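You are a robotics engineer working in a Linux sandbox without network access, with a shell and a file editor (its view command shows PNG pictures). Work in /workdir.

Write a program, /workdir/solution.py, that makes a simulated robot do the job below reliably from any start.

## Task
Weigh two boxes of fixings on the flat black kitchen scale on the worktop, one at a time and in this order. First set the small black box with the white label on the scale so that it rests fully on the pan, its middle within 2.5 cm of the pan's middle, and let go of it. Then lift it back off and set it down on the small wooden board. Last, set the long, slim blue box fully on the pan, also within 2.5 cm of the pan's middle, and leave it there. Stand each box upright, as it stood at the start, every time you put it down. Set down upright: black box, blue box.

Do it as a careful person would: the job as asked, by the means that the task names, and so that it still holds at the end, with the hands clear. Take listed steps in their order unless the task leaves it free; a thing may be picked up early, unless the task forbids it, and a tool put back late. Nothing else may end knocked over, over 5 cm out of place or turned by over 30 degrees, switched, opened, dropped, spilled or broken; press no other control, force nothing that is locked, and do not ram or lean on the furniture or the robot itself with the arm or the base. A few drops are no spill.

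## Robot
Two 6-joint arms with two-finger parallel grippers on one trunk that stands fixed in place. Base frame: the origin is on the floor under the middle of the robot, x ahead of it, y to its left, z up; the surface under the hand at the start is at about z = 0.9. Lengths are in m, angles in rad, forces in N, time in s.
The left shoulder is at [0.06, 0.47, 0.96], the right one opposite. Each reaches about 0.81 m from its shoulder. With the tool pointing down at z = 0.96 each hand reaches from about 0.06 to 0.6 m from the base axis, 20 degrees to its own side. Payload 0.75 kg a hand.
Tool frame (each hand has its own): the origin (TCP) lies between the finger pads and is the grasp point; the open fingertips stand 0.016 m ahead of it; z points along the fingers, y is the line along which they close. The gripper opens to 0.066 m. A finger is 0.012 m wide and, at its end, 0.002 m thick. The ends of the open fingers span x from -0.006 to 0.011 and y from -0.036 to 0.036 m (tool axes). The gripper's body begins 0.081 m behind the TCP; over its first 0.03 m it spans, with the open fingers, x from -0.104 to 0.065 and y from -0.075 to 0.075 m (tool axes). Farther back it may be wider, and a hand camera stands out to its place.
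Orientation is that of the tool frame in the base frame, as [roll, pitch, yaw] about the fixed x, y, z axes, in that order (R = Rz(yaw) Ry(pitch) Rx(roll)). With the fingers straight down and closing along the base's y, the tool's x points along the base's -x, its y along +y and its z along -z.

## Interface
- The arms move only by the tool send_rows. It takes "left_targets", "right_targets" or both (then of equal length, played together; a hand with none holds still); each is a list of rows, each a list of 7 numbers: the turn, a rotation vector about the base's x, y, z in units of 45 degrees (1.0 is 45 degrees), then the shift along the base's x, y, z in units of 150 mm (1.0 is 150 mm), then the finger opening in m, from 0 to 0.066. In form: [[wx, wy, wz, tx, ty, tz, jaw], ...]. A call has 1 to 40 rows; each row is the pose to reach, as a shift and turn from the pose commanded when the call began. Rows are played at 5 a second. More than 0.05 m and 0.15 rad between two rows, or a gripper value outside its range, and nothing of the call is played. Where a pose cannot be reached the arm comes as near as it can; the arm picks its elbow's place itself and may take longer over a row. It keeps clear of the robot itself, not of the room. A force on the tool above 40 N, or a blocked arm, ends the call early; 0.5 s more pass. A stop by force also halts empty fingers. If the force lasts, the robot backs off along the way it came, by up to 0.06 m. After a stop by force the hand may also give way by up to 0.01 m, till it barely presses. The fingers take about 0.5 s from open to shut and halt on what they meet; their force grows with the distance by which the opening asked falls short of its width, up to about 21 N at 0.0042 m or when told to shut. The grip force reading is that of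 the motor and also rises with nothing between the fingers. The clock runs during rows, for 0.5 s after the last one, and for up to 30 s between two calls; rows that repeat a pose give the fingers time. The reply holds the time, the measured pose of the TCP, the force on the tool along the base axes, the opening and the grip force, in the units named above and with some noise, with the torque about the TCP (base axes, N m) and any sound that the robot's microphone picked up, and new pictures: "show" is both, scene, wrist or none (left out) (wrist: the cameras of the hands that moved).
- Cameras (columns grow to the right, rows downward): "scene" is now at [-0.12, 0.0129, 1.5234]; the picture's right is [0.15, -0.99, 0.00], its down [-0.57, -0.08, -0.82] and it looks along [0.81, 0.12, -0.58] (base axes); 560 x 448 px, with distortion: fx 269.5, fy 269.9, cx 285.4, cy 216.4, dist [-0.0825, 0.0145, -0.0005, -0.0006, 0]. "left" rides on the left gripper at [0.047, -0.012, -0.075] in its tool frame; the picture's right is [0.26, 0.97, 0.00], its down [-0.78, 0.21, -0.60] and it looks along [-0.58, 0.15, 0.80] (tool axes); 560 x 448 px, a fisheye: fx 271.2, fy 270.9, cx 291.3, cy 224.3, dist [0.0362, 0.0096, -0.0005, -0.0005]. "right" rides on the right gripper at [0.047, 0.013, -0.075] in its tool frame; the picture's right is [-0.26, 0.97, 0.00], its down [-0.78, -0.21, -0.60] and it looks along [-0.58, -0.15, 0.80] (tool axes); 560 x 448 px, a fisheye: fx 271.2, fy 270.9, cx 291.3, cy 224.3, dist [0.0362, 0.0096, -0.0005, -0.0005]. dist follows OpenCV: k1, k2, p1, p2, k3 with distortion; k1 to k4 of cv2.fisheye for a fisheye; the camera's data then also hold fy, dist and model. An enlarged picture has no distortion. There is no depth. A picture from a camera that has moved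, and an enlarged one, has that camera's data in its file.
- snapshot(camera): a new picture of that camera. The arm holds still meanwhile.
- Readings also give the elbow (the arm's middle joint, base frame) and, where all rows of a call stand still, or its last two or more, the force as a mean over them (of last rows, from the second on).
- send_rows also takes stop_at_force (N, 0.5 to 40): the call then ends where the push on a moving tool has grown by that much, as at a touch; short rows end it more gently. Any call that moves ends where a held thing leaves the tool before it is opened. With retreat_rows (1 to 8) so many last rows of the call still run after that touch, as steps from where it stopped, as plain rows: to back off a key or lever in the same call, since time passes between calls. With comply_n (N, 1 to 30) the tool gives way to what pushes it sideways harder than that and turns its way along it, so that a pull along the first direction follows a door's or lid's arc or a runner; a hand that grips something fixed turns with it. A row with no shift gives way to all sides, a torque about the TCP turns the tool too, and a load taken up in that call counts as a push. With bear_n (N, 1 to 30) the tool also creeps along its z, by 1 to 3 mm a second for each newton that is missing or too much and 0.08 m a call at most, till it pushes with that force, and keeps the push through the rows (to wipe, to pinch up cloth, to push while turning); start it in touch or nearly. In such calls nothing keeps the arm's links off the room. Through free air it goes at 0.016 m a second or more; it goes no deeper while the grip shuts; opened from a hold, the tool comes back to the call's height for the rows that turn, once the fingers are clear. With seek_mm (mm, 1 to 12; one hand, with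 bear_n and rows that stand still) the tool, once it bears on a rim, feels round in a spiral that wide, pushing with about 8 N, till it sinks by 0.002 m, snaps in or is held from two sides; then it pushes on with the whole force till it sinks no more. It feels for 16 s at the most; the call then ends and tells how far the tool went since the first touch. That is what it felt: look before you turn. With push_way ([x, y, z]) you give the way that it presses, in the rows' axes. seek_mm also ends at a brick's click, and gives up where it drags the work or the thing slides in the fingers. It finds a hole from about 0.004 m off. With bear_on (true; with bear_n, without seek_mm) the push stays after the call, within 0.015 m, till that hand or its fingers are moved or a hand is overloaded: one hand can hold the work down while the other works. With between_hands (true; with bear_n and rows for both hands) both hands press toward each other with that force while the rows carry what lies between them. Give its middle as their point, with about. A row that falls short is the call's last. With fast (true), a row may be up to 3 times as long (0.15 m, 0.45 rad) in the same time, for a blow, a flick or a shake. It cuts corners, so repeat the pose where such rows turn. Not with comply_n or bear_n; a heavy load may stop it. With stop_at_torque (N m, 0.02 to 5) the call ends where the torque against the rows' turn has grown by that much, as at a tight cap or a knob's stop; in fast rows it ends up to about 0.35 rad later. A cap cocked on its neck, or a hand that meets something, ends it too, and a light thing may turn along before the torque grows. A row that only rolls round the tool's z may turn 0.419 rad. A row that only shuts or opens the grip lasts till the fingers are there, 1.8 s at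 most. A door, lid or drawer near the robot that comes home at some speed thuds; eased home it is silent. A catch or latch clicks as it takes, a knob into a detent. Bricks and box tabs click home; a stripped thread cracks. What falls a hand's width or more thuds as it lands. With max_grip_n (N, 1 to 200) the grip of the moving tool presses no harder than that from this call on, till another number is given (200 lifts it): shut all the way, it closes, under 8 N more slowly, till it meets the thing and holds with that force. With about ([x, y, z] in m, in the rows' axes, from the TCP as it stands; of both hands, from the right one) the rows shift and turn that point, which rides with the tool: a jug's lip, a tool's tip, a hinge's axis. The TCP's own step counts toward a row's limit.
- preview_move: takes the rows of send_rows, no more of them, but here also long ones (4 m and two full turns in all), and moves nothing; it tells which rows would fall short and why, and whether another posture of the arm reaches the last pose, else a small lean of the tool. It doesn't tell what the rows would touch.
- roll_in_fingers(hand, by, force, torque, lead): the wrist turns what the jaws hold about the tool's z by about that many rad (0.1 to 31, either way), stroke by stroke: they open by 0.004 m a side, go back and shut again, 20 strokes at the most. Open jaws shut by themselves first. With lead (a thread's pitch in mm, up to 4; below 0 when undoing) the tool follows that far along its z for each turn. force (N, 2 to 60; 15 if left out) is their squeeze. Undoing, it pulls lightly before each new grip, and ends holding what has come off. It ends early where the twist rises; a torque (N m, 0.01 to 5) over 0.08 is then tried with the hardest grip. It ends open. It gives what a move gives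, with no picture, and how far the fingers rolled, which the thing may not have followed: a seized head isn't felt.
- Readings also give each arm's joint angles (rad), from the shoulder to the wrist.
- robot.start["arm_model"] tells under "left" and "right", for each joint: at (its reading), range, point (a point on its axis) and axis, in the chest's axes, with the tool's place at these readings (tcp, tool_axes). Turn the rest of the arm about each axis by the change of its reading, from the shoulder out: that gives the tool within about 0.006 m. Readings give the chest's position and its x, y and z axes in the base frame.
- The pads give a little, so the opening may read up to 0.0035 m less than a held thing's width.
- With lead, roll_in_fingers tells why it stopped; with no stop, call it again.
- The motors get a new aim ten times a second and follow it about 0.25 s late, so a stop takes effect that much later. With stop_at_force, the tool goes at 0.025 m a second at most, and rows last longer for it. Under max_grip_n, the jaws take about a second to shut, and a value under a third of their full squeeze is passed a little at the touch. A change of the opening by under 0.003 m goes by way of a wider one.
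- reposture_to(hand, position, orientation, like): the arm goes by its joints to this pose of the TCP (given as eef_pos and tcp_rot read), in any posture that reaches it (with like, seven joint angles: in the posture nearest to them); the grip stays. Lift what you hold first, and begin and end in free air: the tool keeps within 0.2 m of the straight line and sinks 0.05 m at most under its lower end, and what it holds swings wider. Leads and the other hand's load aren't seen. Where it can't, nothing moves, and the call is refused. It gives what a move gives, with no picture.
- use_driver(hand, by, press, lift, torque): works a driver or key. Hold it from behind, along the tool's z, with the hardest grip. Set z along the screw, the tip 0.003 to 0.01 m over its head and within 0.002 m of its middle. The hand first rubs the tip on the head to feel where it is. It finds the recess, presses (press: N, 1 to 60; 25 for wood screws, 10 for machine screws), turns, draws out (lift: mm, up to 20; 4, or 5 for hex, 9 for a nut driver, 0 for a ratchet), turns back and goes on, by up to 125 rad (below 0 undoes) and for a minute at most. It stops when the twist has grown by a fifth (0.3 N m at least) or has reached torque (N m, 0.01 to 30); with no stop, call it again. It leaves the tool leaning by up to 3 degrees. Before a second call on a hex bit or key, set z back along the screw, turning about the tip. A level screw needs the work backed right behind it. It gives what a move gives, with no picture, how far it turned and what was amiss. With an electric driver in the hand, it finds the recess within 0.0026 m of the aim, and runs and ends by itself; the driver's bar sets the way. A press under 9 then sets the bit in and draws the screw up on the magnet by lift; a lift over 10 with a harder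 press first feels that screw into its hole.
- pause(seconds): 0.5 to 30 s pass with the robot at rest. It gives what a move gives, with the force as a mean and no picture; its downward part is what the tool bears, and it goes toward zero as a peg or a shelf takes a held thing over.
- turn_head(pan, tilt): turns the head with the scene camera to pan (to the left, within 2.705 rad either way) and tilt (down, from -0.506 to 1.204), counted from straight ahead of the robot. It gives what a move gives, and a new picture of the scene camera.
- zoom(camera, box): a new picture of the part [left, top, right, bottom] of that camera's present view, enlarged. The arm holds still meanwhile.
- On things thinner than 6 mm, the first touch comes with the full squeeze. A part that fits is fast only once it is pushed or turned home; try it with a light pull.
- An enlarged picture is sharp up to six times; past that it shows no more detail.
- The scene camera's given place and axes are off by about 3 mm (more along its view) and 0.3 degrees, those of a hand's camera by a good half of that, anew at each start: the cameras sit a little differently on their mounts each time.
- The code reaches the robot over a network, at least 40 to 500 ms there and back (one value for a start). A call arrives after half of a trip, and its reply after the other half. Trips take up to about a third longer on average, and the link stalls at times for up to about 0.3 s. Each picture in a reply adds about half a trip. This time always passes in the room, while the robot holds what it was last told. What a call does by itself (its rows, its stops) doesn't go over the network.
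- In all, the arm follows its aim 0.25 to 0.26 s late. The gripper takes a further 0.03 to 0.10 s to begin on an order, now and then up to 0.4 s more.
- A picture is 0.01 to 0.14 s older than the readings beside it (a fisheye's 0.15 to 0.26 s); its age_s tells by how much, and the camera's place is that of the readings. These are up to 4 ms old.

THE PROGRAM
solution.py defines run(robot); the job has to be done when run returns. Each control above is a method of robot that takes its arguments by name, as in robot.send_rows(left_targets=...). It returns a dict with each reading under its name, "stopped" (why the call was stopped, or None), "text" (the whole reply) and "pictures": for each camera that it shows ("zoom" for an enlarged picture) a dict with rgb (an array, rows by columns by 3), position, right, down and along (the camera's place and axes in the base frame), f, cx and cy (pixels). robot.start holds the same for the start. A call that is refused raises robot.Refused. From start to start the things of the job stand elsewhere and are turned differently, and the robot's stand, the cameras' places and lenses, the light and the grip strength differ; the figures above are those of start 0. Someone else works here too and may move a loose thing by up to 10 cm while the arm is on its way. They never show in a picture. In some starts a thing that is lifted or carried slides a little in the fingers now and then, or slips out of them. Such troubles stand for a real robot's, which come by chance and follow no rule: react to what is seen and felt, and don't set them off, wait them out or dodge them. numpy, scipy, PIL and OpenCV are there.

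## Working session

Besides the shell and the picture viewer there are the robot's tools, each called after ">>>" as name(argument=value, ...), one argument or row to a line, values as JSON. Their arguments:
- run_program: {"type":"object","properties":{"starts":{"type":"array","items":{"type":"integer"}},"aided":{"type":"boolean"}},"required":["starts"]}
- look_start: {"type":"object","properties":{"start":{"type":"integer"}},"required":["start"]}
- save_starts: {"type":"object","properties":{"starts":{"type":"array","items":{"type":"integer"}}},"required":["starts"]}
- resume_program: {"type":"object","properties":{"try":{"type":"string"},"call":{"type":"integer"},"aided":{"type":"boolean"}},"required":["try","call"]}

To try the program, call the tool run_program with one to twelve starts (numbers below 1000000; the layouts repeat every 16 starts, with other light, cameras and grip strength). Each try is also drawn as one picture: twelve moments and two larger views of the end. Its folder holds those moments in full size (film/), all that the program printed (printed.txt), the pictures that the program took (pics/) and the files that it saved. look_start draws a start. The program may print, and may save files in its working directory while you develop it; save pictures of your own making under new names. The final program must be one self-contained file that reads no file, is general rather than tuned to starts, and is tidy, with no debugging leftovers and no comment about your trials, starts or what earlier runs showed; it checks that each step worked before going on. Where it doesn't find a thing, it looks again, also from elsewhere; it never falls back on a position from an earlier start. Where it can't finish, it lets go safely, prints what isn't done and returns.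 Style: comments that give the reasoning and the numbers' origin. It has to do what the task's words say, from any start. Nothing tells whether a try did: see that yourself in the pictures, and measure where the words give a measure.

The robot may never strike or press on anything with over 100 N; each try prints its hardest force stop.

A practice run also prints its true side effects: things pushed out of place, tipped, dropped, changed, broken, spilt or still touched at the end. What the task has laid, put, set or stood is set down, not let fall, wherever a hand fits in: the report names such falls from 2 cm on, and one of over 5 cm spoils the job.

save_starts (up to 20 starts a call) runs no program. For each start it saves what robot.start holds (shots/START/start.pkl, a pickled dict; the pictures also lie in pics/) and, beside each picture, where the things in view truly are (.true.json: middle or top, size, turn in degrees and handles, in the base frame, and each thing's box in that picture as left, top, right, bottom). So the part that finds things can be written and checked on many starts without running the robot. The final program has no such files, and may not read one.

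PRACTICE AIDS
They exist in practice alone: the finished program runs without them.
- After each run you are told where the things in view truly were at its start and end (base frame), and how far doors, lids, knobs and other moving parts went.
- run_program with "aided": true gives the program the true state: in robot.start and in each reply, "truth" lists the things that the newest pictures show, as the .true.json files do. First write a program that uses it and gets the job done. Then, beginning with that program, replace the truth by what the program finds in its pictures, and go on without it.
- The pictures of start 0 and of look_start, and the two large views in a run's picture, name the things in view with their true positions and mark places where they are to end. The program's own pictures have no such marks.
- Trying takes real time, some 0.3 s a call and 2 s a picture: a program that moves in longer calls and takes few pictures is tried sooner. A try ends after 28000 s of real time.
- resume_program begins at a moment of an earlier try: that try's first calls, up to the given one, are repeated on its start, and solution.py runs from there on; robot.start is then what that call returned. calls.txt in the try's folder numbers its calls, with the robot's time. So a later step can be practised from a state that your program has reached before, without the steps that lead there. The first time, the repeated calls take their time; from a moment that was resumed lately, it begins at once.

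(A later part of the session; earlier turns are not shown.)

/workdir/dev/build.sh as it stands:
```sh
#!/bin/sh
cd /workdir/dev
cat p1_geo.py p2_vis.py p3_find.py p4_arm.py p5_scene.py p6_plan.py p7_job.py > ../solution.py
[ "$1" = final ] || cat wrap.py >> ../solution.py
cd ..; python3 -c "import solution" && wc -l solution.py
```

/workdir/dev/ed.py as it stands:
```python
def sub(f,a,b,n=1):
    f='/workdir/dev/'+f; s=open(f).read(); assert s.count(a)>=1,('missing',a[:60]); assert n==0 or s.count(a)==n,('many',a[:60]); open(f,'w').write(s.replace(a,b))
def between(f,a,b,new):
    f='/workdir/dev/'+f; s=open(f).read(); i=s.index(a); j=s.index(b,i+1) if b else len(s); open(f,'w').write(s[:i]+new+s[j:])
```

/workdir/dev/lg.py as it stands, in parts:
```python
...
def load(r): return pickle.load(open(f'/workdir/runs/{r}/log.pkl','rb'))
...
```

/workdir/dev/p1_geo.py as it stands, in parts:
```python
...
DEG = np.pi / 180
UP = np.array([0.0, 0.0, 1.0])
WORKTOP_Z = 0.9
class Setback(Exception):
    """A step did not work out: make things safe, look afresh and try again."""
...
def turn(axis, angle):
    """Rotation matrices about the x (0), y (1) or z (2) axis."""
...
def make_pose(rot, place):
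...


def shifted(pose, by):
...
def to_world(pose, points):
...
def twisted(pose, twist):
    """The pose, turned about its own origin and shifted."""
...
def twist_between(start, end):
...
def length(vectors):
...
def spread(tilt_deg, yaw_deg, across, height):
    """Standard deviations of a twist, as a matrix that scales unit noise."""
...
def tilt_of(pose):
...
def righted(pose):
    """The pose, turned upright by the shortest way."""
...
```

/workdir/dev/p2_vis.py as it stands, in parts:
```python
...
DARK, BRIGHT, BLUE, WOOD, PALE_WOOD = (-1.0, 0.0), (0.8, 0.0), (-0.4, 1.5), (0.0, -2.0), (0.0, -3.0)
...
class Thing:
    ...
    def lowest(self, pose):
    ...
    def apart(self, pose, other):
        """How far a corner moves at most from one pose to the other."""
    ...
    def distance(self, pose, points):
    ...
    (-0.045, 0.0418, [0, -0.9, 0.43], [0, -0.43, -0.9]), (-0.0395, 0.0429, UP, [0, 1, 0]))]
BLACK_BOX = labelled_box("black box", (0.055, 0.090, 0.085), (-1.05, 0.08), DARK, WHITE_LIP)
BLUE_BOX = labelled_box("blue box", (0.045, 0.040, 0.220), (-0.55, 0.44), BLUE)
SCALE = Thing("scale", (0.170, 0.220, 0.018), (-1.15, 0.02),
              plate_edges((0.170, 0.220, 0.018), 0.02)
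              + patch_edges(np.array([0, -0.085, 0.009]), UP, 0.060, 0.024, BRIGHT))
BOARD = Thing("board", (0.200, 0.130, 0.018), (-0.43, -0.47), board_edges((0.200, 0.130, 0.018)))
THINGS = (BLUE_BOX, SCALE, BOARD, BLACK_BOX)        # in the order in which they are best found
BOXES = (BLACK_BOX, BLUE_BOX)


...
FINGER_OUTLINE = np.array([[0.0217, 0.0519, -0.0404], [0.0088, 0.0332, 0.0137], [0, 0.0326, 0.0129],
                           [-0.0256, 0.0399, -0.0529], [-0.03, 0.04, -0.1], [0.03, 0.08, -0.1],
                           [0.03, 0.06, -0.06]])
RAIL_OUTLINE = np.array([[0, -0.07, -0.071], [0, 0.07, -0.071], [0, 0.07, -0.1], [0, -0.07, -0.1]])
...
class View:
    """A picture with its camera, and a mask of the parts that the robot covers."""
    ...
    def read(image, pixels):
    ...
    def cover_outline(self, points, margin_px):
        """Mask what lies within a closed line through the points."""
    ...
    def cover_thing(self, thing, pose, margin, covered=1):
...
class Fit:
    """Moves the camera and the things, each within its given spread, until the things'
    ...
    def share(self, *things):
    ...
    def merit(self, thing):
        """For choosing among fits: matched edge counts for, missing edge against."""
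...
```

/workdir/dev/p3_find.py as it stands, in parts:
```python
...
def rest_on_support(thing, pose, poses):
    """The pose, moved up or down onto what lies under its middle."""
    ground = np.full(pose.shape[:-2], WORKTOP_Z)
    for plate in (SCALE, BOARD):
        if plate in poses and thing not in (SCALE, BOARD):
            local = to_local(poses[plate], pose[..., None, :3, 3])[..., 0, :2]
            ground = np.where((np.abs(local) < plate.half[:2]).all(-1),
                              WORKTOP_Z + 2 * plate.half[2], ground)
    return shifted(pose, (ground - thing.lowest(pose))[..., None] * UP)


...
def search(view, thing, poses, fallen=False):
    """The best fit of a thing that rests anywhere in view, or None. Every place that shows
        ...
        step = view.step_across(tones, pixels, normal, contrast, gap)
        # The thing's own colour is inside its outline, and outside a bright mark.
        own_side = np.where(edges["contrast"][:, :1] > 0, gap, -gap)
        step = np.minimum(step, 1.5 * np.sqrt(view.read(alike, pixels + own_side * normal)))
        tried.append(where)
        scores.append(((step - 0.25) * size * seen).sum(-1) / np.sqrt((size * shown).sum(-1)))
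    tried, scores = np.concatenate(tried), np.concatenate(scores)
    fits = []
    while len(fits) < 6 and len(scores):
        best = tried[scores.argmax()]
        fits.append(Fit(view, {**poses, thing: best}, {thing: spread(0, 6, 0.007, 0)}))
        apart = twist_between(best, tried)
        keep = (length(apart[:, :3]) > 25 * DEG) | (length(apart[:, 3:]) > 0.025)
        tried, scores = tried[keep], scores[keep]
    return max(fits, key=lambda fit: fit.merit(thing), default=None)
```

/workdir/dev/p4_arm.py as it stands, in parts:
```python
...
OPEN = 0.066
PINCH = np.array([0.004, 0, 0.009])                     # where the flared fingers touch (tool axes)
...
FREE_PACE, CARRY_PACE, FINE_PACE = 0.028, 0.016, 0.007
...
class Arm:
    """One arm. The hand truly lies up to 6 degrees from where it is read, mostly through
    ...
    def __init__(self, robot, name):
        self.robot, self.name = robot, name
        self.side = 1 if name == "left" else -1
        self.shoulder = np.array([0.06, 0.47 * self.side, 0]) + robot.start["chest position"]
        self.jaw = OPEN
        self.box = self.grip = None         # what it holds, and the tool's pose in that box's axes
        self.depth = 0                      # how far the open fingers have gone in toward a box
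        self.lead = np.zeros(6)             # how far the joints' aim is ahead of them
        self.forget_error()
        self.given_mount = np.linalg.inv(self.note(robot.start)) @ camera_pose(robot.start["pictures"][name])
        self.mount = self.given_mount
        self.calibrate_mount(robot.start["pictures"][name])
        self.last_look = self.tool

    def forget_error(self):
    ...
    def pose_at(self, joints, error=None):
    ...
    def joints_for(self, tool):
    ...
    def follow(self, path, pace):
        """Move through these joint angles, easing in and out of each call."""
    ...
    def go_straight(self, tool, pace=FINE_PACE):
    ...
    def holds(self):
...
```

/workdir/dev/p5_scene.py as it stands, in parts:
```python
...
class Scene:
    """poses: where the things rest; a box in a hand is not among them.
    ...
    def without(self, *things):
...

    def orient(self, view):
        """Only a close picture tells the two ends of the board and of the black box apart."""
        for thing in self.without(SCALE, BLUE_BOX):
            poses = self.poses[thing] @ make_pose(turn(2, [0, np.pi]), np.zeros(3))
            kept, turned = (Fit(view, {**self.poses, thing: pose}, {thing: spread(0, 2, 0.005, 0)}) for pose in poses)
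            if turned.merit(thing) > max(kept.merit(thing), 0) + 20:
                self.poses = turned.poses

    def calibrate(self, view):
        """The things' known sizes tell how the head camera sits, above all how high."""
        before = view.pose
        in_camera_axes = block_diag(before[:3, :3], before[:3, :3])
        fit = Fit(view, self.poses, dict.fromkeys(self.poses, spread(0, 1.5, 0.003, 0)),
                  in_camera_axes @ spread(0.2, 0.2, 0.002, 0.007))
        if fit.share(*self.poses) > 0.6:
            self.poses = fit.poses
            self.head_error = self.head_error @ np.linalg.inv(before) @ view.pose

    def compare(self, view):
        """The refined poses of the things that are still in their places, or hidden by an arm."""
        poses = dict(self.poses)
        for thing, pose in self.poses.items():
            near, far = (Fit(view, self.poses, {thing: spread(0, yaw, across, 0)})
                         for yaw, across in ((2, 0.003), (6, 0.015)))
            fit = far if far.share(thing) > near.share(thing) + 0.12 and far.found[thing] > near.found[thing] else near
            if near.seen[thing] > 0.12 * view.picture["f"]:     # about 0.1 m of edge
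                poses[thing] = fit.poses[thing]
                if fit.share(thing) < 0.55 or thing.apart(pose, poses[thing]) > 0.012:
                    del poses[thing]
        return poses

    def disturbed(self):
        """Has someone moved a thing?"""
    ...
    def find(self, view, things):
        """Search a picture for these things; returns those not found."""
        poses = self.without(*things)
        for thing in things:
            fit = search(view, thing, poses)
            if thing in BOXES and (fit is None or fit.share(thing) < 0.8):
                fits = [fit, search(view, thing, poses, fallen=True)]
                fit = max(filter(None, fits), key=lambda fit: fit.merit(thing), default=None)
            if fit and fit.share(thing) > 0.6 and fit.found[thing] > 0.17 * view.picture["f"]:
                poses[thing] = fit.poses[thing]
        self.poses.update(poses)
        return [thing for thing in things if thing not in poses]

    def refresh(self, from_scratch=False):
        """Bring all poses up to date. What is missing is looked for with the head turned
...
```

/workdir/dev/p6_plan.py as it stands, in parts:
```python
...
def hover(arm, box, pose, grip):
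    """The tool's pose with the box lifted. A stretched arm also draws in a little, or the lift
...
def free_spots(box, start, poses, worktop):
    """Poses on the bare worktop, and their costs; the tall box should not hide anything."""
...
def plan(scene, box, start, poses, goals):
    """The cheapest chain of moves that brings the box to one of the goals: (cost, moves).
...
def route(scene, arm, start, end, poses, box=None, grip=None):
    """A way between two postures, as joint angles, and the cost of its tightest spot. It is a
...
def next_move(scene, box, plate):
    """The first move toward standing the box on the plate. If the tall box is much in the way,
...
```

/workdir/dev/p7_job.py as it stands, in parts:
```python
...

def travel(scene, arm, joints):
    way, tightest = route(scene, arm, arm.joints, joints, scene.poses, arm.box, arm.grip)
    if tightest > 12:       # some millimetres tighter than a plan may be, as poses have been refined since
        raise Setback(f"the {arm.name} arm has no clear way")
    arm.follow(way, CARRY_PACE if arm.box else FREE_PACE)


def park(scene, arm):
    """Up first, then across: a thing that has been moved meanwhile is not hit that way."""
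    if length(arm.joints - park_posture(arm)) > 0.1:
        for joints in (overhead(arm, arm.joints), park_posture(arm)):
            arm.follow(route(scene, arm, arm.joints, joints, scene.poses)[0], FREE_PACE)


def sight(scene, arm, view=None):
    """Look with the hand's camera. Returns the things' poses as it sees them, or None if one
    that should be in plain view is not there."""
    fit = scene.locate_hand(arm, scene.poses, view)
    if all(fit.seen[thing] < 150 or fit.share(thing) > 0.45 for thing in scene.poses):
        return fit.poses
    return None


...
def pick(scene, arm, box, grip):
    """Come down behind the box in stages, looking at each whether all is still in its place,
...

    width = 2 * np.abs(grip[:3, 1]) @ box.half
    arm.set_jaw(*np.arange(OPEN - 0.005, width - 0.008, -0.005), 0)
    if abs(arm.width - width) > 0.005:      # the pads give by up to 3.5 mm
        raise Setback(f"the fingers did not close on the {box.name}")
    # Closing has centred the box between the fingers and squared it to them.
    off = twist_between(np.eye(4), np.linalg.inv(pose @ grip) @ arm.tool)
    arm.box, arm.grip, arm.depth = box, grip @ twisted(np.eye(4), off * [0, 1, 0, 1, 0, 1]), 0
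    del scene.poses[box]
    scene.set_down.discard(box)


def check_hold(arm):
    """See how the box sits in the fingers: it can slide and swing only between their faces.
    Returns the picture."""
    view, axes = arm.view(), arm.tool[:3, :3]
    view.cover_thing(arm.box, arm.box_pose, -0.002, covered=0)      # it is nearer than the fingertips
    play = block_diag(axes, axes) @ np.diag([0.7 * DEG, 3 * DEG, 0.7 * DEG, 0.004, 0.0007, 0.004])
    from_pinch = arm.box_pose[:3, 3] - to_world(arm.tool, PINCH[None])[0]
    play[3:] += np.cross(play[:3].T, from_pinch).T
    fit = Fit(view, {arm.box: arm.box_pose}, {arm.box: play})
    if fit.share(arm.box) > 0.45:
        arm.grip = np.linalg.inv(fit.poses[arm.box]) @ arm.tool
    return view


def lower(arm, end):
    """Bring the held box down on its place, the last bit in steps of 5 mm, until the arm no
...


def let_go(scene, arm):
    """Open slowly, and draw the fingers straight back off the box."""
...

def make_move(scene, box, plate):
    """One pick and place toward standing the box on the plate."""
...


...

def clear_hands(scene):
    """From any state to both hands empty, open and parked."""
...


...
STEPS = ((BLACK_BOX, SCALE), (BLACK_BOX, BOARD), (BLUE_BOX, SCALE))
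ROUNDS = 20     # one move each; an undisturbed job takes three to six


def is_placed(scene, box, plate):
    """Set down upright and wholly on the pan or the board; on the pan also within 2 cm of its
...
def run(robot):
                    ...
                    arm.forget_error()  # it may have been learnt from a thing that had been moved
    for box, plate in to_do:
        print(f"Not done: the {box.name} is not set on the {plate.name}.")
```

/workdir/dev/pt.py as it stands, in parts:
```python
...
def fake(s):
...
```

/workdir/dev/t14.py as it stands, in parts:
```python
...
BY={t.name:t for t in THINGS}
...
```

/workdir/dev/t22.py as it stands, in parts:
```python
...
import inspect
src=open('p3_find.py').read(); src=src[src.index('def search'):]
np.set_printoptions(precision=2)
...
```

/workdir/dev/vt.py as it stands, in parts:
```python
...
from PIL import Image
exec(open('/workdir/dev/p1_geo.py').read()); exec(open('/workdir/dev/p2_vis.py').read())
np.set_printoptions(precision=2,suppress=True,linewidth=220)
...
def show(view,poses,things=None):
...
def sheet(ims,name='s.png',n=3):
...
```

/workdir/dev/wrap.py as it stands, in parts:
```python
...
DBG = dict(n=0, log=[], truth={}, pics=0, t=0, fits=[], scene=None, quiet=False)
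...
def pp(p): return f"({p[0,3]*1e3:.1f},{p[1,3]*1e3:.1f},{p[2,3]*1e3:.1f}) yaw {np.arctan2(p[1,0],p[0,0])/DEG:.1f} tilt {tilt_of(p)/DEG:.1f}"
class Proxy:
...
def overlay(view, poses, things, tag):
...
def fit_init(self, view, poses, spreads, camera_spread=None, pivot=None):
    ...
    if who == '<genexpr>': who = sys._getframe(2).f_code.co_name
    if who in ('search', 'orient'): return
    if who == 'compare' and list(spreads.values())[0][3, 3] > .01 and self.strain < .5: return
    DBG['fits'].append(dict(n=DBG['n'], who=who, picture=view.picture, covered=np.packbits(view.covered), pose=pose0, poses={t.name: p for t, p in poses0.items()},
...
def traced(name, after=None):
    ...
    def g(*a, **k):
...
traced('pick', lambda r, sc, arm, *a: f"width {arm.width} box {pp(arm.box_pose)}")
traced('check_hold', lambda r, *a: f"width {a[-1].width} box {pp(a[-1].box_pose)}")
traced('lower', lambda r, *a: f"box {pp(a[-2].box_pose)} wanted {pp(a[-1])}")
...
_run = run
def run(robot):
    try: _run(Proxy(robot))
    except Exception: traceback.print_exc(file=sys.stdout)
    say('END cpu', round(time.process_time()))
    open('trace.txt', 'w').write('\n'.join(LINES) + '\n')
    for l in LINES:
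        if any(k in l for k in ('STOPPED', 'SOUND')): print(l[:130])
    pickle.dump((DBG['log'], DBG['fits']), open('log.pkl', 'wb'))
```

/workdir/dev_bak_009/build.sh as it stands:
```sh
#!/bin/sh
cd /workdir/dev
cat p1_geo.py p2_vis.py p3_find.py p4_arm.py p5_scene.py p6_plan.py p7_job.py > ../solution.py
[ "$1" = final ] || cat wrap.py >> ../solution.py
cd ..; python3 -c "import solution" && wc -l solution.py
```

```bash
cd /workdir/dev; python3 - <<'E'
from ed import *
sub('p2_vis.py','(-1.05, 0.08), DARK','(-0.95, 0.09), DARK')
sub('p3_find.py','len(fits) < 6','len(fits) < 8')
sub('p3_find.py','''    return max(fits, key=lambda fit: fit.merit(thing), default=None)
''','''    return max(fits, key=lambda fit: fit.merit(thing), default=None)


def or_leaning(view, box, fit):
    """The fit, or a clearly better one in which the box leans: one that is lost over the rim
    of the scale or the board tips by 10 to 25 degrees, until a corner is on the worktop."""
    pose = fit.poses[box]
    if fit.share(box) > 0.85 or all(plate.distance(fit.poses[plate], to_world(pose, box.rim)).min() > 0.02
                                    for plate in PLATES if plate in fit.poses):
        return fit
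    for tilt in (10, 3):
        leaning = Fit(view, {**fit.poses, box: pose}, {box: spread(tilt, tilt / 2, tilt / 1000, 0)})
        ray = leaning.poses[box][:3, 3] - view.pose[:3, 3]
        pose = shifted(leaning.poses[box], ray * (WORKTOP_Z - box.lowest(leaning.poses[box])) / ray[2])
    aslant = np.abs(pose[2, :3]).max() < np.cos(7 * DEG)
    return leaning if aslant and leaning.merit(box) > fit.merit(box) + 0.15 * leaning.seen[box] else fit
''')
sub('p2_vis.py','BOXES = (BLACK_BOX, BLUE_BOX)\n','BOXES, PLATES = (BLACK_BOX, BLUE_BOX), (SCALE, BOARD)\n')
sub('p3_find.py','''    for plate in (SCALE, BOARD):
        if plate in poses and thing not in (SCALE, BOARD):''','''    for plate in PLATES:
        if plate in poses and thing in BOXES:''')
between('p5_scene.py','    def orient','    def calibrate','''    def orient(self, view):
        """Only a close picture tells the two ends of the board and of the black box apart,
        and shows for sure whether a box leans."""
        for thing in self.without(SCALE):
            poses = self.poses[thing] @ make_pose(turn(2, [0, np.pi]), np.zeros(3))
            fits = [Fit(view, {**self.poses, thing: pose}, {thing: spread(0, 2, 0.005, 0)}) for pose in poses]
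            if thing in BOXES and self.worktop:
                fits += [or_leaning(view, thing, fit) for fit in fits]
            best = max(fits, key=lambda fit: fit.merit(thing))
            if best.merit(thing) > max(fits[0].merit(thing), 0) + 20:
                self.poses = best.poses

''')
sub('p5_scene.py','''            if near.seen[thing] > 0.12 * view.picture["f"]:     # about 0.1 m of edge''','''            if near.seen[thing] > 0.2 * view.picture["f"]:      # about 0.16 m of edge''')
sub('p5_scene.py','if fit.share(thing) < 0.55 or thing.apart','if fit.share(thing) < 0.48 or thing.apart')
between('p5_scene.py','''            if thing in BOXES and (fit is None or''','''            if fit and fit.share(thing) > 0.6''','''            if thing in BOXES and self.worktop and (fit is None or fit.share(thing) < 0.8):
                fits = filter(None, (fit, search(view, thing, poses, fallen=True)))
                fit = max((or_leaning(view, thing, fit) for fit in fits),
                          key=lambda fit: fit.merit(thing), default=None)
''')
sub('p4_arm.py','''        self.depth = 0  ''','''        self.taken_from = None              # where that box stood
        self.depth = 0  ''')
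between('p7_job.py','def travel','def park','''def travel(scene, arm, joints):
    """Move toward a posture; returns whether the arm has got there. A box that has slid down
    would run into the rim of the scale or the board, so a carry halts before each rim."""
    way, tightest = route(scene, arm, arm.joints, joints, scene.poses, arm.box, arm.grip)
    if tightest > 12:       # some millimetres tighter than a plan may be, as poses have been refined since
        raise Setback(f"the {arm.name} arm has no clear way")
    if not arm.box:
        arm.follow(way, FREE_PACE)
        return True
    way = np.linspace(way[:-1], way[1:], 5, axis=1).reshape(-1, 6)
    foot = to_world(arm.pose_at(way) @ np.linalg.inv(arm.grip), arm.box.rim) * [1, 1, 0] + WORKTOP_Z * UP
    gaps = np.array([plate.distance(scene.poses[plate], foot).min(-1) for plate in PLATES])
    at_rim = ((gaps < 0.015) & (np.maximum.accumulate(gaps, axis=1) > 0.03)).any(0)
    arm.follow(way[np.cumsum(at_rim) == 0], CARRY_PACE)
    return not at_rim.any()


''')
sub('p7_job.py','fit.share(thing) > 0.45 for thing in scene.poses','fit.share(thing) > 0.35 for thing in scene.poses')
sub('p7_job.py','''    del scene.poses[box]
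    scene.set_down''','''    arm.taken_from = scene.poses.pop(box)
    scene.set_down''')
between('p7_job.py','def check_hold','def lower','''def lift(arm):
    arm.go_straight(hover(arm, arm.box, arm.box_pose, arm.grip))


def check_hold(scene, arm):
    """See how the box sits in the fingers: it can slide down, at most until it meets the
    worktop, and swing between their faces. Returns the picture."""
    box, view = arm.box, arm.view()
    fingers, pinch = view.covered, arm.tool @ make_pose(np.eye(3), PINCH)

    def fit_after(slide, swing):
        swung = twisted(pinch, np.r_[swing * DEG * pinch[:3, 1], 0, 0, 0])
        pose = swung @ np.linalg.inv(pinch) @ shifted(arm.box_pose, -slide * UP)
        view.covered = fingers.copy()
        view.cover_thing(box, pose, -0.002, covered=0)      # it is nearer than the fingertips
        play = block_diag(*[pinch[:3, :3]] * 2) @ np.diag([0.7 * DEG, 3 * DEG, 0.7 * DEG, 0.004, 0.0007, 0.004])
        play[3:] += np.cross(play[:3].T, pose[:3, 3] - pinch[:3, 3]).T
        return Fit(view, {**scene.poses, box: pose}, {box: play})

    fit = fit_after(0, 0)
    if fit.share(box) < 0.8:
        fit = max((fit_after(slide, swing) for slide in np.arange(5) * 0.01 for swing in range(-20, 21, 10)),
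                  key=lambda fit: fit.merit(box))
    if fit.share(box) > 0.55:
        arm.grip = np.linalg.inv(fit.poses[box]) @ arm.tool
    view.covered = fingers
    return view


''')
between('p7_job.py','def make_move','def clear_hands','''def set_down(scene, arm, end):
    """Lower the box, and again if it has swung on the way: the tall one topples from 10 degrees on."""
    for _ in range(3):
        lower(arm, end)
        check_hold(scene, arm)
        if tilt_of(arm.box_pose) < 4 * DEG:
            break
    scene.set_down.add(arm.box)
    let_go(scene, arm)


def make_move(scene, box, plate):
    """One pick and place toward standing the box on the plate."""
    arm, carried, grip, _, end = next_move(scene, box, plate)
    pick(scene, arm, carried, grip)
    lift(arm)
    first_hold, arrived = np.linalg.inv(arm.grip), False
    for _ in range(8):
        view = check_hold(scene, arm)
        if not arrived and carried.apart(first_hold, np.linalg.inv(arm.grip)) > 0.016:
            raise Setback(f"the {carried.name} has slid in the fingers")
        if scene.disturbed() or not sight(scene, arm, view):
            scene.refresh()
            if carried is not box:
                break
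            end = next_move(scene, box, plate).end
        elif arrived:
            set_down(scene, arm, end)
            return
        arrived = travel(scene, arm, arm.joints_for(hover(arm, carried, end, arm.grip)))
    raise Setback(f"the place for the {carried.name} is in doubt")


def put_away(scene, arm):
    """Stand the held box back if it is still over its old place, else on the nearest free
    spot or, if the arm cannot go there, where it is."""
    box, end = arm.box, arm.taken_from
    check_hold(scene, arm)
    if tilt_of(end) > 5 * DEG or length((end - arm.box_pose)[:2, 3]) > 0.03:
        lift(arm)
        spots = free_spots(box, arm.box_pose, scene.poses, scene.worktop)
        moves = plan(scene, box, arm.box_pose, scene.poses, spots)[1]
        with contextlib.suppress(Setback):
            for _ in range(4 if moves else 0):
                arrived = travel(scene, arm, arm.joints_for(hover(arm, box, moves[0].end, arm.grip)))
                check_hold(scene, arm)
                if arrived:
                    break
        end = rest_on_support(box, righted(arm.box_pose), scene.poses)
    if arm.holds():
        set_down(scene, arm, end)


''')
E
cat > t23.py <<'E'
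from t14 import *
exec(open('p7_job.py').read())
np.set_printoptions(precision=1)
class A:
    box_pose=Arm.box_pose
def test(run,ns=None):
    log,fits=load(run); s=int(run.split('start')[-1]); sc=fake(s%16); done=set()
    for f in fits:
        if f['who']=='check_hold' and (ns is None or f['n'] in ns) and f['n'] not in done:
            done.add(f['n']); name=list(f['spreads'])[0]; a=A(); a.box=BY[name]
            h=[kw['camera'] for n,_,kw,_ in log if n==f['n']][0]; m=[x for x in sc.arms if x.name==h][0].mount
            a.tool=f['pose']@np.linalg.inv(m); a.grip=g0=np.linalg.inv(f['poses'][name])@a.tool
            def view():
                v=View(f['picture'],m); w=[r[h+'_width'] for n,_,kw,r in log if n<f['n'] and h+'_width' in r][-1]
                for sign in (-1,1): v.cover_outline((FINGER_OUTLINE-[0,(OPEN-w)/2,0])*[1,sign,1],5)
                v.cover_outline(RAIL_OUTLINE,5); v.pose=f['pose']; return v
            a.view=view
            nxt=[g for g in fits if g['who']=='locate' and g['n']>=f['n']][0]; sc.poses={BY[k]:p for k,p in nxt['poses'].items() if k!=name}
            t0=time.time(); p0=a.box_pose; v=check_hold(sc,a); v.cover_thing(a.box,a.box_pose,-.002,0); P={**sc.poses,a.box:a.box_pose}
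            fit=Fit(v,P,{a.box:spread(0,0,0,0)})
            print(run,f['n'],name,f'{fit.share(a.box):.2f}/{fit.seen[a.box]:.0f}',twist_between(p0,a.box_pose)*U,f'apart {a.box.apart(p0,a.box_pose)*1e3:.0f}',a.box_pose[:3,3]*1e3,round(tilt_of(a.box_pose)/DEG),f['truth'].get({'black box':'brad box','blue box':'shim box'}[name]),f'{time.time()-t0:.1f}s')
            if ns: ims.append(show(v,P,[a.box]))
ims=[]
if __name__=='__main__':
    test('009_start7',(103,107)); test('009_start8',(107,110)); test('009_start0',(108,112)); sheet(ims)
    for s in (4,12,2,3): test(f'009_start{s}')
E
python3 t23.py
```

```text
009_start7 103 blue box 0.97/576 [  1.   -0.9   0.3  -1.4  -2.  -26.8] apart 28 [ 341.3  201.6 1011.2] 1 ((0.339, 0.194, 1.011), 136.0, 1) 1.4s
009_start7 107 blue box 0.99/551 [ 17.2  -7.6   0.9  10.2  25.4 -36.6] apart 74 [ 461.5 -147.3 1029.3] 19 ((0.46, -0.155, 1.029), 156.0, 19) 1.4s
009_start8 107 black box 0.94/432 [ -0.1  -0.5   0.6  -1.    0.4 -21.1] apart 22 [ 448.3 -127.1  961.5] 0 ((0.447, -0.127, 0.962), -90.0, 0) 1.3s
009_start8 110 black box 0.89/440 [ -0.2  -0.7   0.4  -1.   -0.1 -20.9] apart 22 [448.1  19.1 959.6] 1 ((0.447, 0.019, 0.959), -90.0, 1) 1.3s
009_start0 108 blue box 1.00/623 [  6.3  -2.8   0.1   4.   12.  -45.5] apart 54 [ 503.4 -222.1 1030.3] 9 ((0.503, -0.224, 1.033), 155.0, 9) 1.3s
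009_start0 112 blue box 1.00/609 [ -1.6   0.8   0.4  -0.8  -2.8 -40.4] apart 41 [ 493.8 -235.1 1026.6] 1 ((0.493, -0.237, 1.029), 155.0, 1) 1.3s
009_start4 29 blue box 0.96/407 [ 0.2  0.2  0.1 -0.1 -1.6  0.1] apart 2 [ 369.2  -55.6 1050.3] 1 ((0.367, -0.056, 1.05), -93.0, 1) 0.1s
009_start4 32 blue box 0.98/408 [-0.1  0.1 -0.1 -0.  -0.1  0. ] apart 0 [ 392.4  -10.1 1051.6] 1 ((0.391, -0.011, 1.051), -92.0, 1) 0.1s
009_start4 78 black box 0.99/997 [ 0.9 -0.1  0.4 -0.1  0.1  0.5] apart 2 [ 398.5 -134.4  980.7] 1 ((0.397, -0.134, 0.98), -88.0, 1) 0.1s
009_start4 81 black box 0.92/779 [ 0.   0.   0.1 -0.1  0.1  0. ] apart 0 [ 448.8 -307.9  992.7] 1 ((0.447, -0.307, 0.992), -88.0, 1) 0.1s
009_start4 113 black box 0.95/448 [ 0.1 -0.8  0.6  0.1  0.3  0. ] apart 1 [ 450.1 -307.   984.5] 0 ((0.449, -0.307, 0.984), -88.0, 0) 0.1s
009_start4 116 black box 1.00/591 [ 0.2  0.   0.3 -0.1  0.3  0. ] apart 1 [ 639.  -185.3  975.5] 1 ((0.638, -0.185, 0.976), -89.0, 2) 0.1s
009_start4 149 blue box 1.00/399 [-0.   0.7 -0.2 -0.6 -1.4 -0.1] apart 3 [ 390.    -9.8 1049.7] 1 ((0.388, -0.01, 1.05), -93.0, 1) 0.1s
009_start4 152 blue box 0.98/399 [-0.   0.  -0.   0.   0.1 -0. ] apart 0 [ 449.1 -310.5 1056.8] 1 ((0.446, -0.311, 1.057), -93.0, 1) 0.1s
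009_start12 40 black box 0.93/665 [ 0.   0.  -0.4  0.1  0.1  0.5] apart 1 [362.9 -83.  983.1] 1 ((0.363, -0.086, 0.983), -90.0, 1) 0.1s
009_start12 43 black box 0.97/524 [ 0.3 -0.3  0.2  0.4  0.  -0.2] apart 1 [ 447.2 -222.9  987.8] 1 ((0.447, -0.227, 0.987), -90.0, 1) 0.1s
009_start12 76 black box 0.95/448 [ 0.9 -0.8  1.  -0.5  0.5 -0.2] apart 2 [ 448.3 -223.3  982.6] 0 ((0.449, -0.226, 0.982), -90.0, 1) 0.1s
009_start12 80 black box 0.88/600 [-0.3  0.1 -0.1  0.1  0.  -0.4] apart 1 [480.4 -10.5 983.3] 1 ((0.482, -0.013, 0.982), -11.0, 1) 0.1s
009_start12 112 black box 0.97/528 [-0.5  0.7  0.3  0.   0.3  0.4] apart 2 [480.   -5.2 972.3] 1 ((0.481, -0.009, 0.971), -13.0, 1) 0.1s
009_start12 115 black box 0.97/544 [ 0.1  0.1 -0.  -0.1  0.  -0.1] apart 0 [647.   82.8 996.4] 2 ((0.648, 0.079, 0.995), 27.0, 3) 0.1s
009_start12 151 blue box 1.00/400 [-0.3 -0.4 -0.2  0.5 -0.2 -1.2] apart 2 [ 331.8  148.7 1047.2] 1 ((0.332, 0.146, 1.047), -144.0, 1) 0.1s
009_start12 155 blue box 1.00/400 [-0.1  0.2 -0.1 -0.1 -0.1 -0.1] apart 1 [ 447.1 -227.1 1081.1] 2 ((0.449, -0.23, 1.081), -124.0, 2) 0.1s
009_start2 29 black box 0.98/488 [-0.1 -0.4  0.1 -0.5  0.1  0.8] apart 1 [409.5  13.2 975. ] 1 ((0.407, 0.011, 0.974), -90.0, 1) 0.1s
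009_start2 32 black box 1.00/464 [ 0.2  0.   0.4  0.   0.4 -0. ] apart 1 [ 500.1 -125.9  992.4] 1 ((0.497, -0.129, 0.992), -90.0, 1) 0.1s
009_start2 66 black box 1.00/488 [-0.3 -1.1 -0.7  0.1 -0.   1. ] apart 2 [ 501.6 -126.9  975.8] 1 ((0.499, -0.128, 0.975), -90.0, 1) 0.1s
009_start2 69 black box 1.00/520 [ 0.1  0.2  0.  -0.1  0.  -0.1] apart 0 [479.   20.6 986.1] 0 ((0.477, 0.02, 0.985), -90.0, 1) 0.1s
009_start2 101 black box 1.00/576 [-0.3 -0.4  0.5 -0.2  0.2  0.7] apart 1 [480.1  19.2 969.7] 1 ((0.477, 0.018, 0.968), -91.0, 2) 0.1s
009_start2 104 black box 1.00/600 [ 0.  -0.1  0.  -0.   0.   0. ] apart 0 [606.  142.7 992.4] 1 ((0.603, 0.14, 0.993), -70.0, 1) 0.1s
009_start2 138 blue box 0.92/680 [-0.   0.3  0.4 -0.2  0.1 -0.6] apart 1 [ 388.3  243.  1048.4] 1 ((0.384, 0.24, 1.048), -134.0, 0) 0.1s
009_start2 141 blue box 0.99/688 [-0.2 -0.1  0.   0.2 -0.3  0. ] apart 1 [ 491.7 -116.8 1037.7] 1 ((0.487, -0.119, 1.036), -155.0, 1) 0.1s
009_start3 29 blue box 1.00/400 [ 0.  -0.1  0.2  0.1 -0.1  0.3] apart 1 [ 361.7  124.  1037. ] 1 ((0.36, 0.119, 1.037), 49.0, 1) 0.1s
009_start3 33 blue box 1.00/400 [-0.   0.1  0.2 -0.1 -0.  -0.1] apart 0 [ 572.2 -287.3 1072.7] 1 ((0.571, -0.293, 1.074), 48.0, 1) 0.1s
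009_start3 73 black box 0.97/512 [-0.3 -0.7  0.1  0.1  0.1  1. ] apart 2 [426.7  30.2 970.8] 1 ((0.426, 0.027, 0.97), -90.0, 2) 0.1s
009_start3 76 black box 0.98/488 [ 0.  -0.4  0.2  0.2  0.2  0.3] apart 1 [ 497.8 -135.9  996.7] 1 ((0.497, -0.14, 0.997), -91.0, 1) 0.1s
009_start3 111 black box 0.98/496 [ 0.3 -1.1 -0.9 -0.5  0.3  1.2] apart 3 [ 500.2 -134.7  976.1] 0 ((0.499, -0.139, 0.975), -91.0, 1) 0.1s
009_start3 114 black box 1.00/528 [ 0.   0.1 -0.2  0.  -0.1 -0.1] apart 0 [480.2  19.8 988.1] 0 ((0.48, 0.016, 0.987), -92.0, 1) 0.1s
009_start3 148 black box 0.89/576 [ 0.2 -0.6  0.1 -0.  -0.   1.3] apart 2 [483.   18.6 974.7] 1 ((0.482, 0.015, 0.974), -92.0, 1) 0.1s
009_start3 151 black box 0.96/592 [ 0.1  0.   0.1  0.   0.1 -0.1] apart 0 [695.3 152.4 987.2] 2 ((0.693, 0.148, 0.986), -112.0, 3) 0.1s
009_start3 187 blue box 0.96/406 [ 0.4  0.1 -0.2 -0.   0.8  1.5] apart 2 [ 571.6 -282.6 1052.7] 0 ((0.569, -0.287, 1.052), 48.0, 1) 0.1s
009_start3 190 blue box 1.00/406 [-0.   0.1 -0.1 -0.2 -0.1 -0.1] apart 0 [ 500.3 -136.9 1043.2] 2 ((0.499, -0.14, 1.042), 48.0, 2) 0.1s
```

View /workdir/pics/s.png

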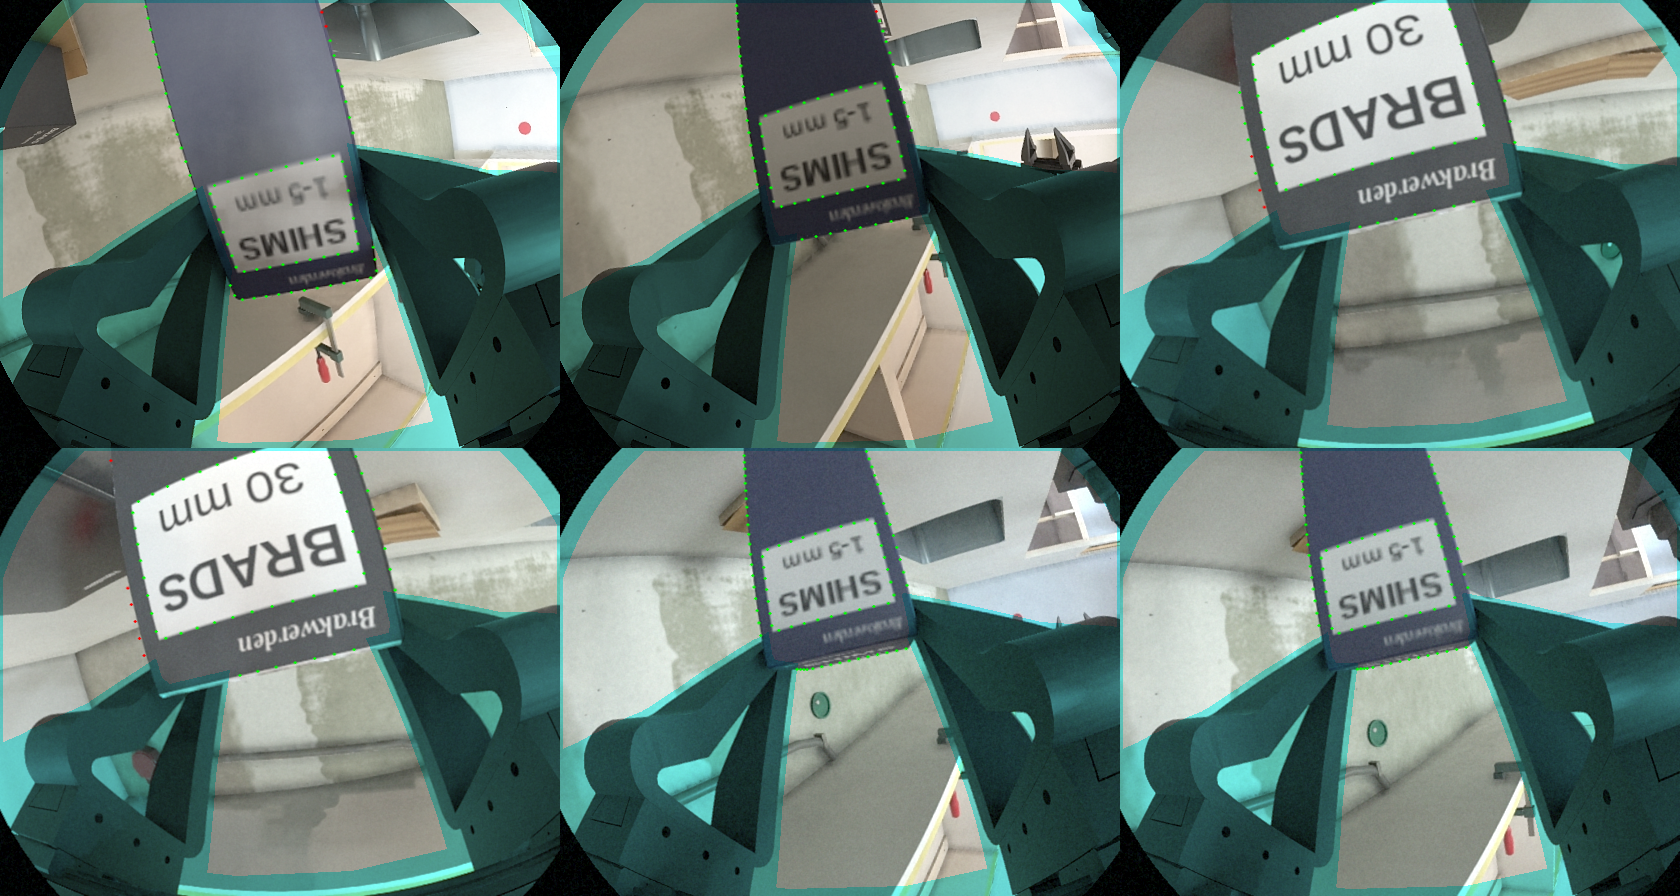

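```bash
cd /workdir/dev; cat > t24.py <<'E'
from t23 import *
import t23
# pretend that the box was believed higher in the fingers than it is
_l=t23.load
def load2(r):
    log,fits=_l(r)
    for f in fits:
        if f['who']=='check_hold':
            for k in f['poses']: f['poses'][k]=shifted(f['poses'][k],OFF*UP)
    return log,fits
t23.load=load2
for OFF in (.012,.025):
    test('009_start4',(29,)); test('009_start12',(155,)); test('009_start3',(190,))
sheet(ims)
E
python3 t24.py
```

```text
009_start4 29 blue box 0.98/407 [  0.2   0.2   0.1  -0.1  -1.6 -11.9] apart 12 [ 369.2  -55.6 1050.3] 1 ((0.367, -0.056, 1.05), -93.0, 1) 0.1s
009_start12 155 blue box 1.00/400 [ -0.1   0.2  -0.   -0.2  -0.1 -12. ] apart 12 [ 447.  -227.1 1081.2] 2 ((0.449, -0.23, 1.081), -124.0, 2) 0.1s
009_start3 190 blue box 1.00/406 [ -0.    0.1  -0.1  -0.1  -0.  -12. ] apart 12 [ 500.4 -136.9 1043.2] 2 ((0.499, -0.14, 1.042), 48.0, 2) 0.1s
009_start4 29 blue box 0.96/407 [  0.2   0.2   0.1  -0.1  -1.6 -24.9] apart 25 [ 369.2  -55.6 1050.3] 1 ((0.367, -0.056, 1.05), -93.0, 1) 1.2s
009_start12 155 blue box 1.00/400 [ -0.1   0.2  -0.   -0.2  -0.1 -25.1] apart 25 [ 447.  -227.1 1081.1] 2 ((0.449, -0.23, 1.081), -124.0, 2) 1.1s
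009_start3 190 blue box 1.00/406 [ -0.    0.1  -0.1  -0.2  -0.1 -25.1] apart 25 [ 500.3 -136.9 1043.2] 2 ((0.499, -0.14, 1.042), 48.0, 2) 1.2s
```

View /workdir/pics/s.png

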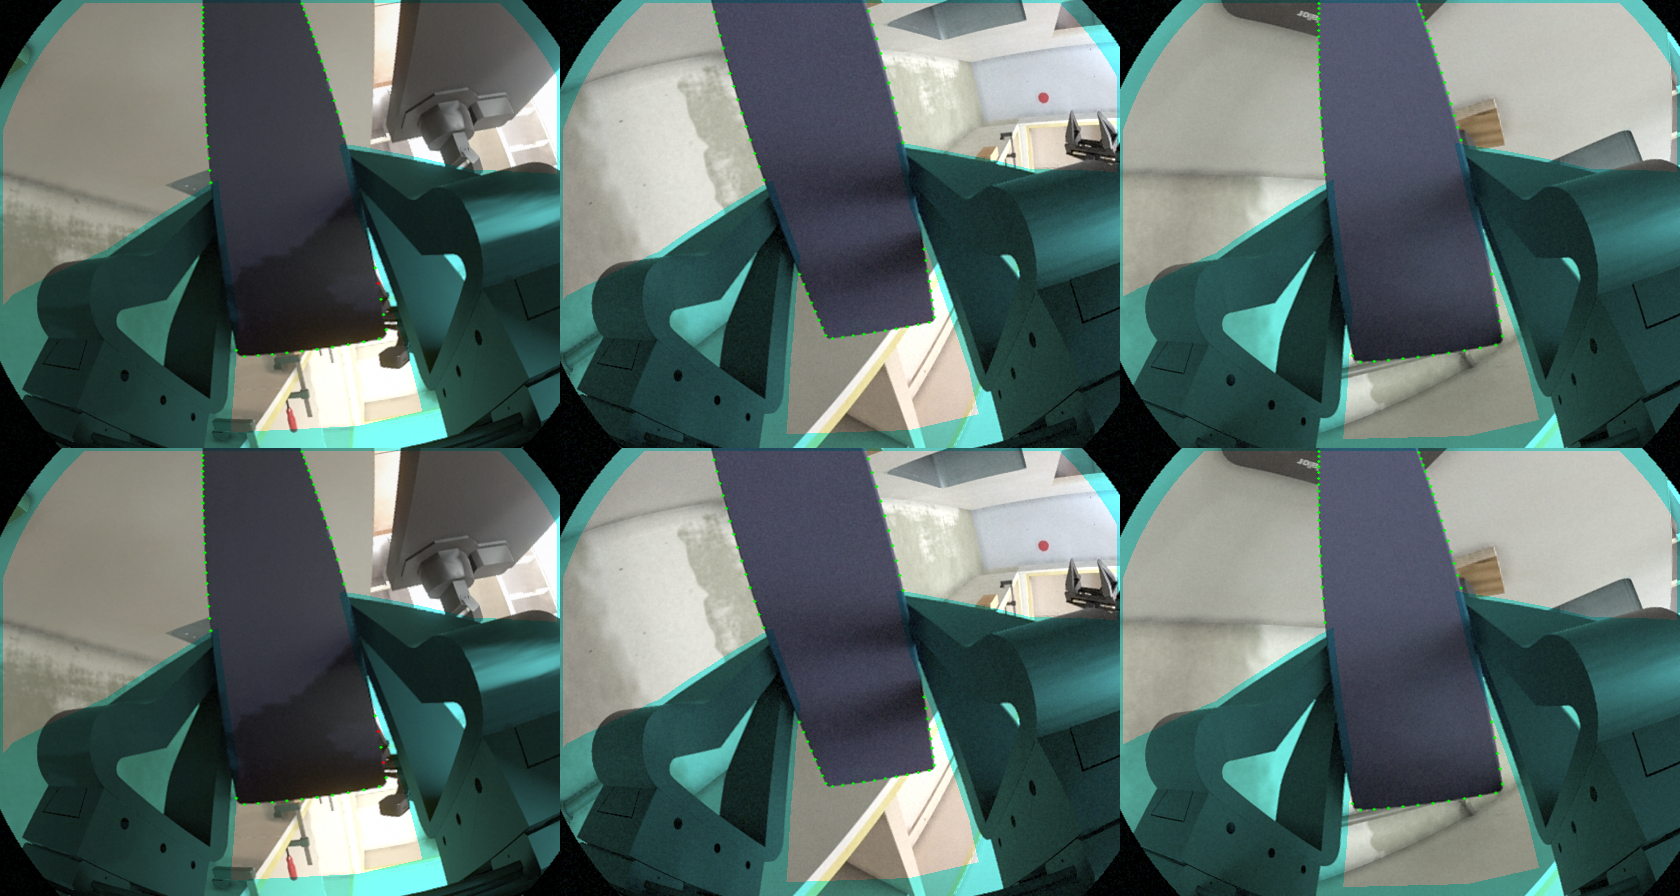

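```bash
cd /workdir/dev; python3 - <<'E'
from ed import *
sub('p7_job.py','''    if fit.share(box) < 0.8:
        fit = max((fit_after(slide, swing) for slide in np.arange(5) * 0.01 for swing in range(-20, 21, 10)),''','''    if fit.share(box) < 0.9:
        fit = max((fit_after(slide, swing) for slide in np.arange(-1, 6) * 0.01 for swing in range(-20, 21, 10)),''')
sub('p7_job.py','''    if arm.holds():
        set_down(scene, arm, end)
''','''    if arm.holds():
        with contextlib.suppress(Setback):
            set_down(scene, arm, end)
    if arm.box and arm.holds():     # stopped on the way down, so it rests on something
        let_go(scene, arm)
''')
between('p7_job.py','def run(robot):','    for box, plate in to_do:','''def run(robot):
    scene = Scene(robot)
    wanted = to_do = STEPS
    setbacks = 0
    for rounds in range(MOST_ROUNDS + 3):       # the extra ones only put down what is still held
        try:
            clear_hands(scene)
            if setbacks >= MOST_SETBACKS:
                break
            scene.refresh(from_scratch=setbacks > 0)
            if is_placed(scene, *STEPS[0]):
                wanted = STEPS[1:]      # the black box is weighed; the rest must hold at the end
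            to_do = [step for step in wanted if not is_placed(scene, *step)]
            if not to_do or rounds >= MOST_ROUNDS:
                break
            make_move(scene, *to_do[0])
            setbacks = 0
        except (Setback, robot.Refused) as trouble:
            print(f"Starting afresh: {trouble}.")
            setbacks += 1
            for arm in scene.arms:
                if not (arm.box or arm.depth):
                    arm.forget_error()  # it may have been learnt from a thing that had been moved
    if not to_do:
        print("Done: the black box was weighed and stands on the board, the blue box on the scale.")
''')
sub('p7_job.py','''ROUNDS = 20     # one move each; an undisturbed job takes three to six
''','''MOST_ROUNDS = 24        # one move each; an undisturbed job takes three to six
MOST_SETBACKS = 7       # in a row
''')
sub('wrap.py',"    if who in ('search', 'orient'): return\n","""    if who in ('search', 'orient', '<listcomp>', 'or_leaning'): return
    if who == 'fit_after':
        DBG.setdefault('hold', []).append((self, view.covered)); who = 'check_hold'
        if len(DBG['hold']) > 1: return
""")
sub('wrap.py','''traced('check_hold', lambda r, *a: f"width {a[-1].width} box {pp(a[-1].box_pose)}")''','''def after_hold(r, sc, arm):
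    fits = DBG.pop('hold'); fit, cov = max(fits, key=lambda f: f[0].merit(arm.box)); b = arm.box
    keep = r.covered; r.covered = cov; overlay(r, fit.poses, [b], 'check_hold'); r.covered = keep
    return f"HOLD {b.name[:4]} {fit.share(b):.2f}/{fit.seen[b]:.0f} apart {b.apart(fits[0][0].first_poses[b], arm.box_pose)*1e3:.0f} width {arm.width} box {pp(arm.box_pose)} foot {b.lowest(arm.box_pose)*1e3:.0f}"
traced('check_hold', after_hold)
traced('or_leaning', lambda r, v, b, f: f"{b.name[:4]} {f.share(b):.2f} -> {r.share(b):.2f} {pp(r.poses[b])}" if r is not f else 'no')''')
sub('ev.py',"""        if m:=re.search(r'fit check_hold (\\w+) (\\S+)/(\\d+) strain (\\S+) +(\\[.*\\])',l):
            if float(m[4])>1.6 or float(m[2])<.7: out.append(f'{n}:hold {m[1]} {m[2]}/{m[3]} '+re.sub(' +',' ',m[5]))""","""        if m:=re.search(r'HOLD (\\w+) (\\S+)/(\\d+) apart (\\S+).* tilt (\\S+) foot (\\d+)',l):
            if float(m[4])>4 or float(m[2])<.75: out.append(f'{n}:hold {m[1]} {m[2]}/{m[3]} apart {m[4]} tilt {m[5]} foot {m[6]}')
        if 'or_leaning' in l and '->' in l: out.append(n+':'+l.split('] ')[1].strip())""")
E
./build.sh
```

```text
1576 solution.py
```

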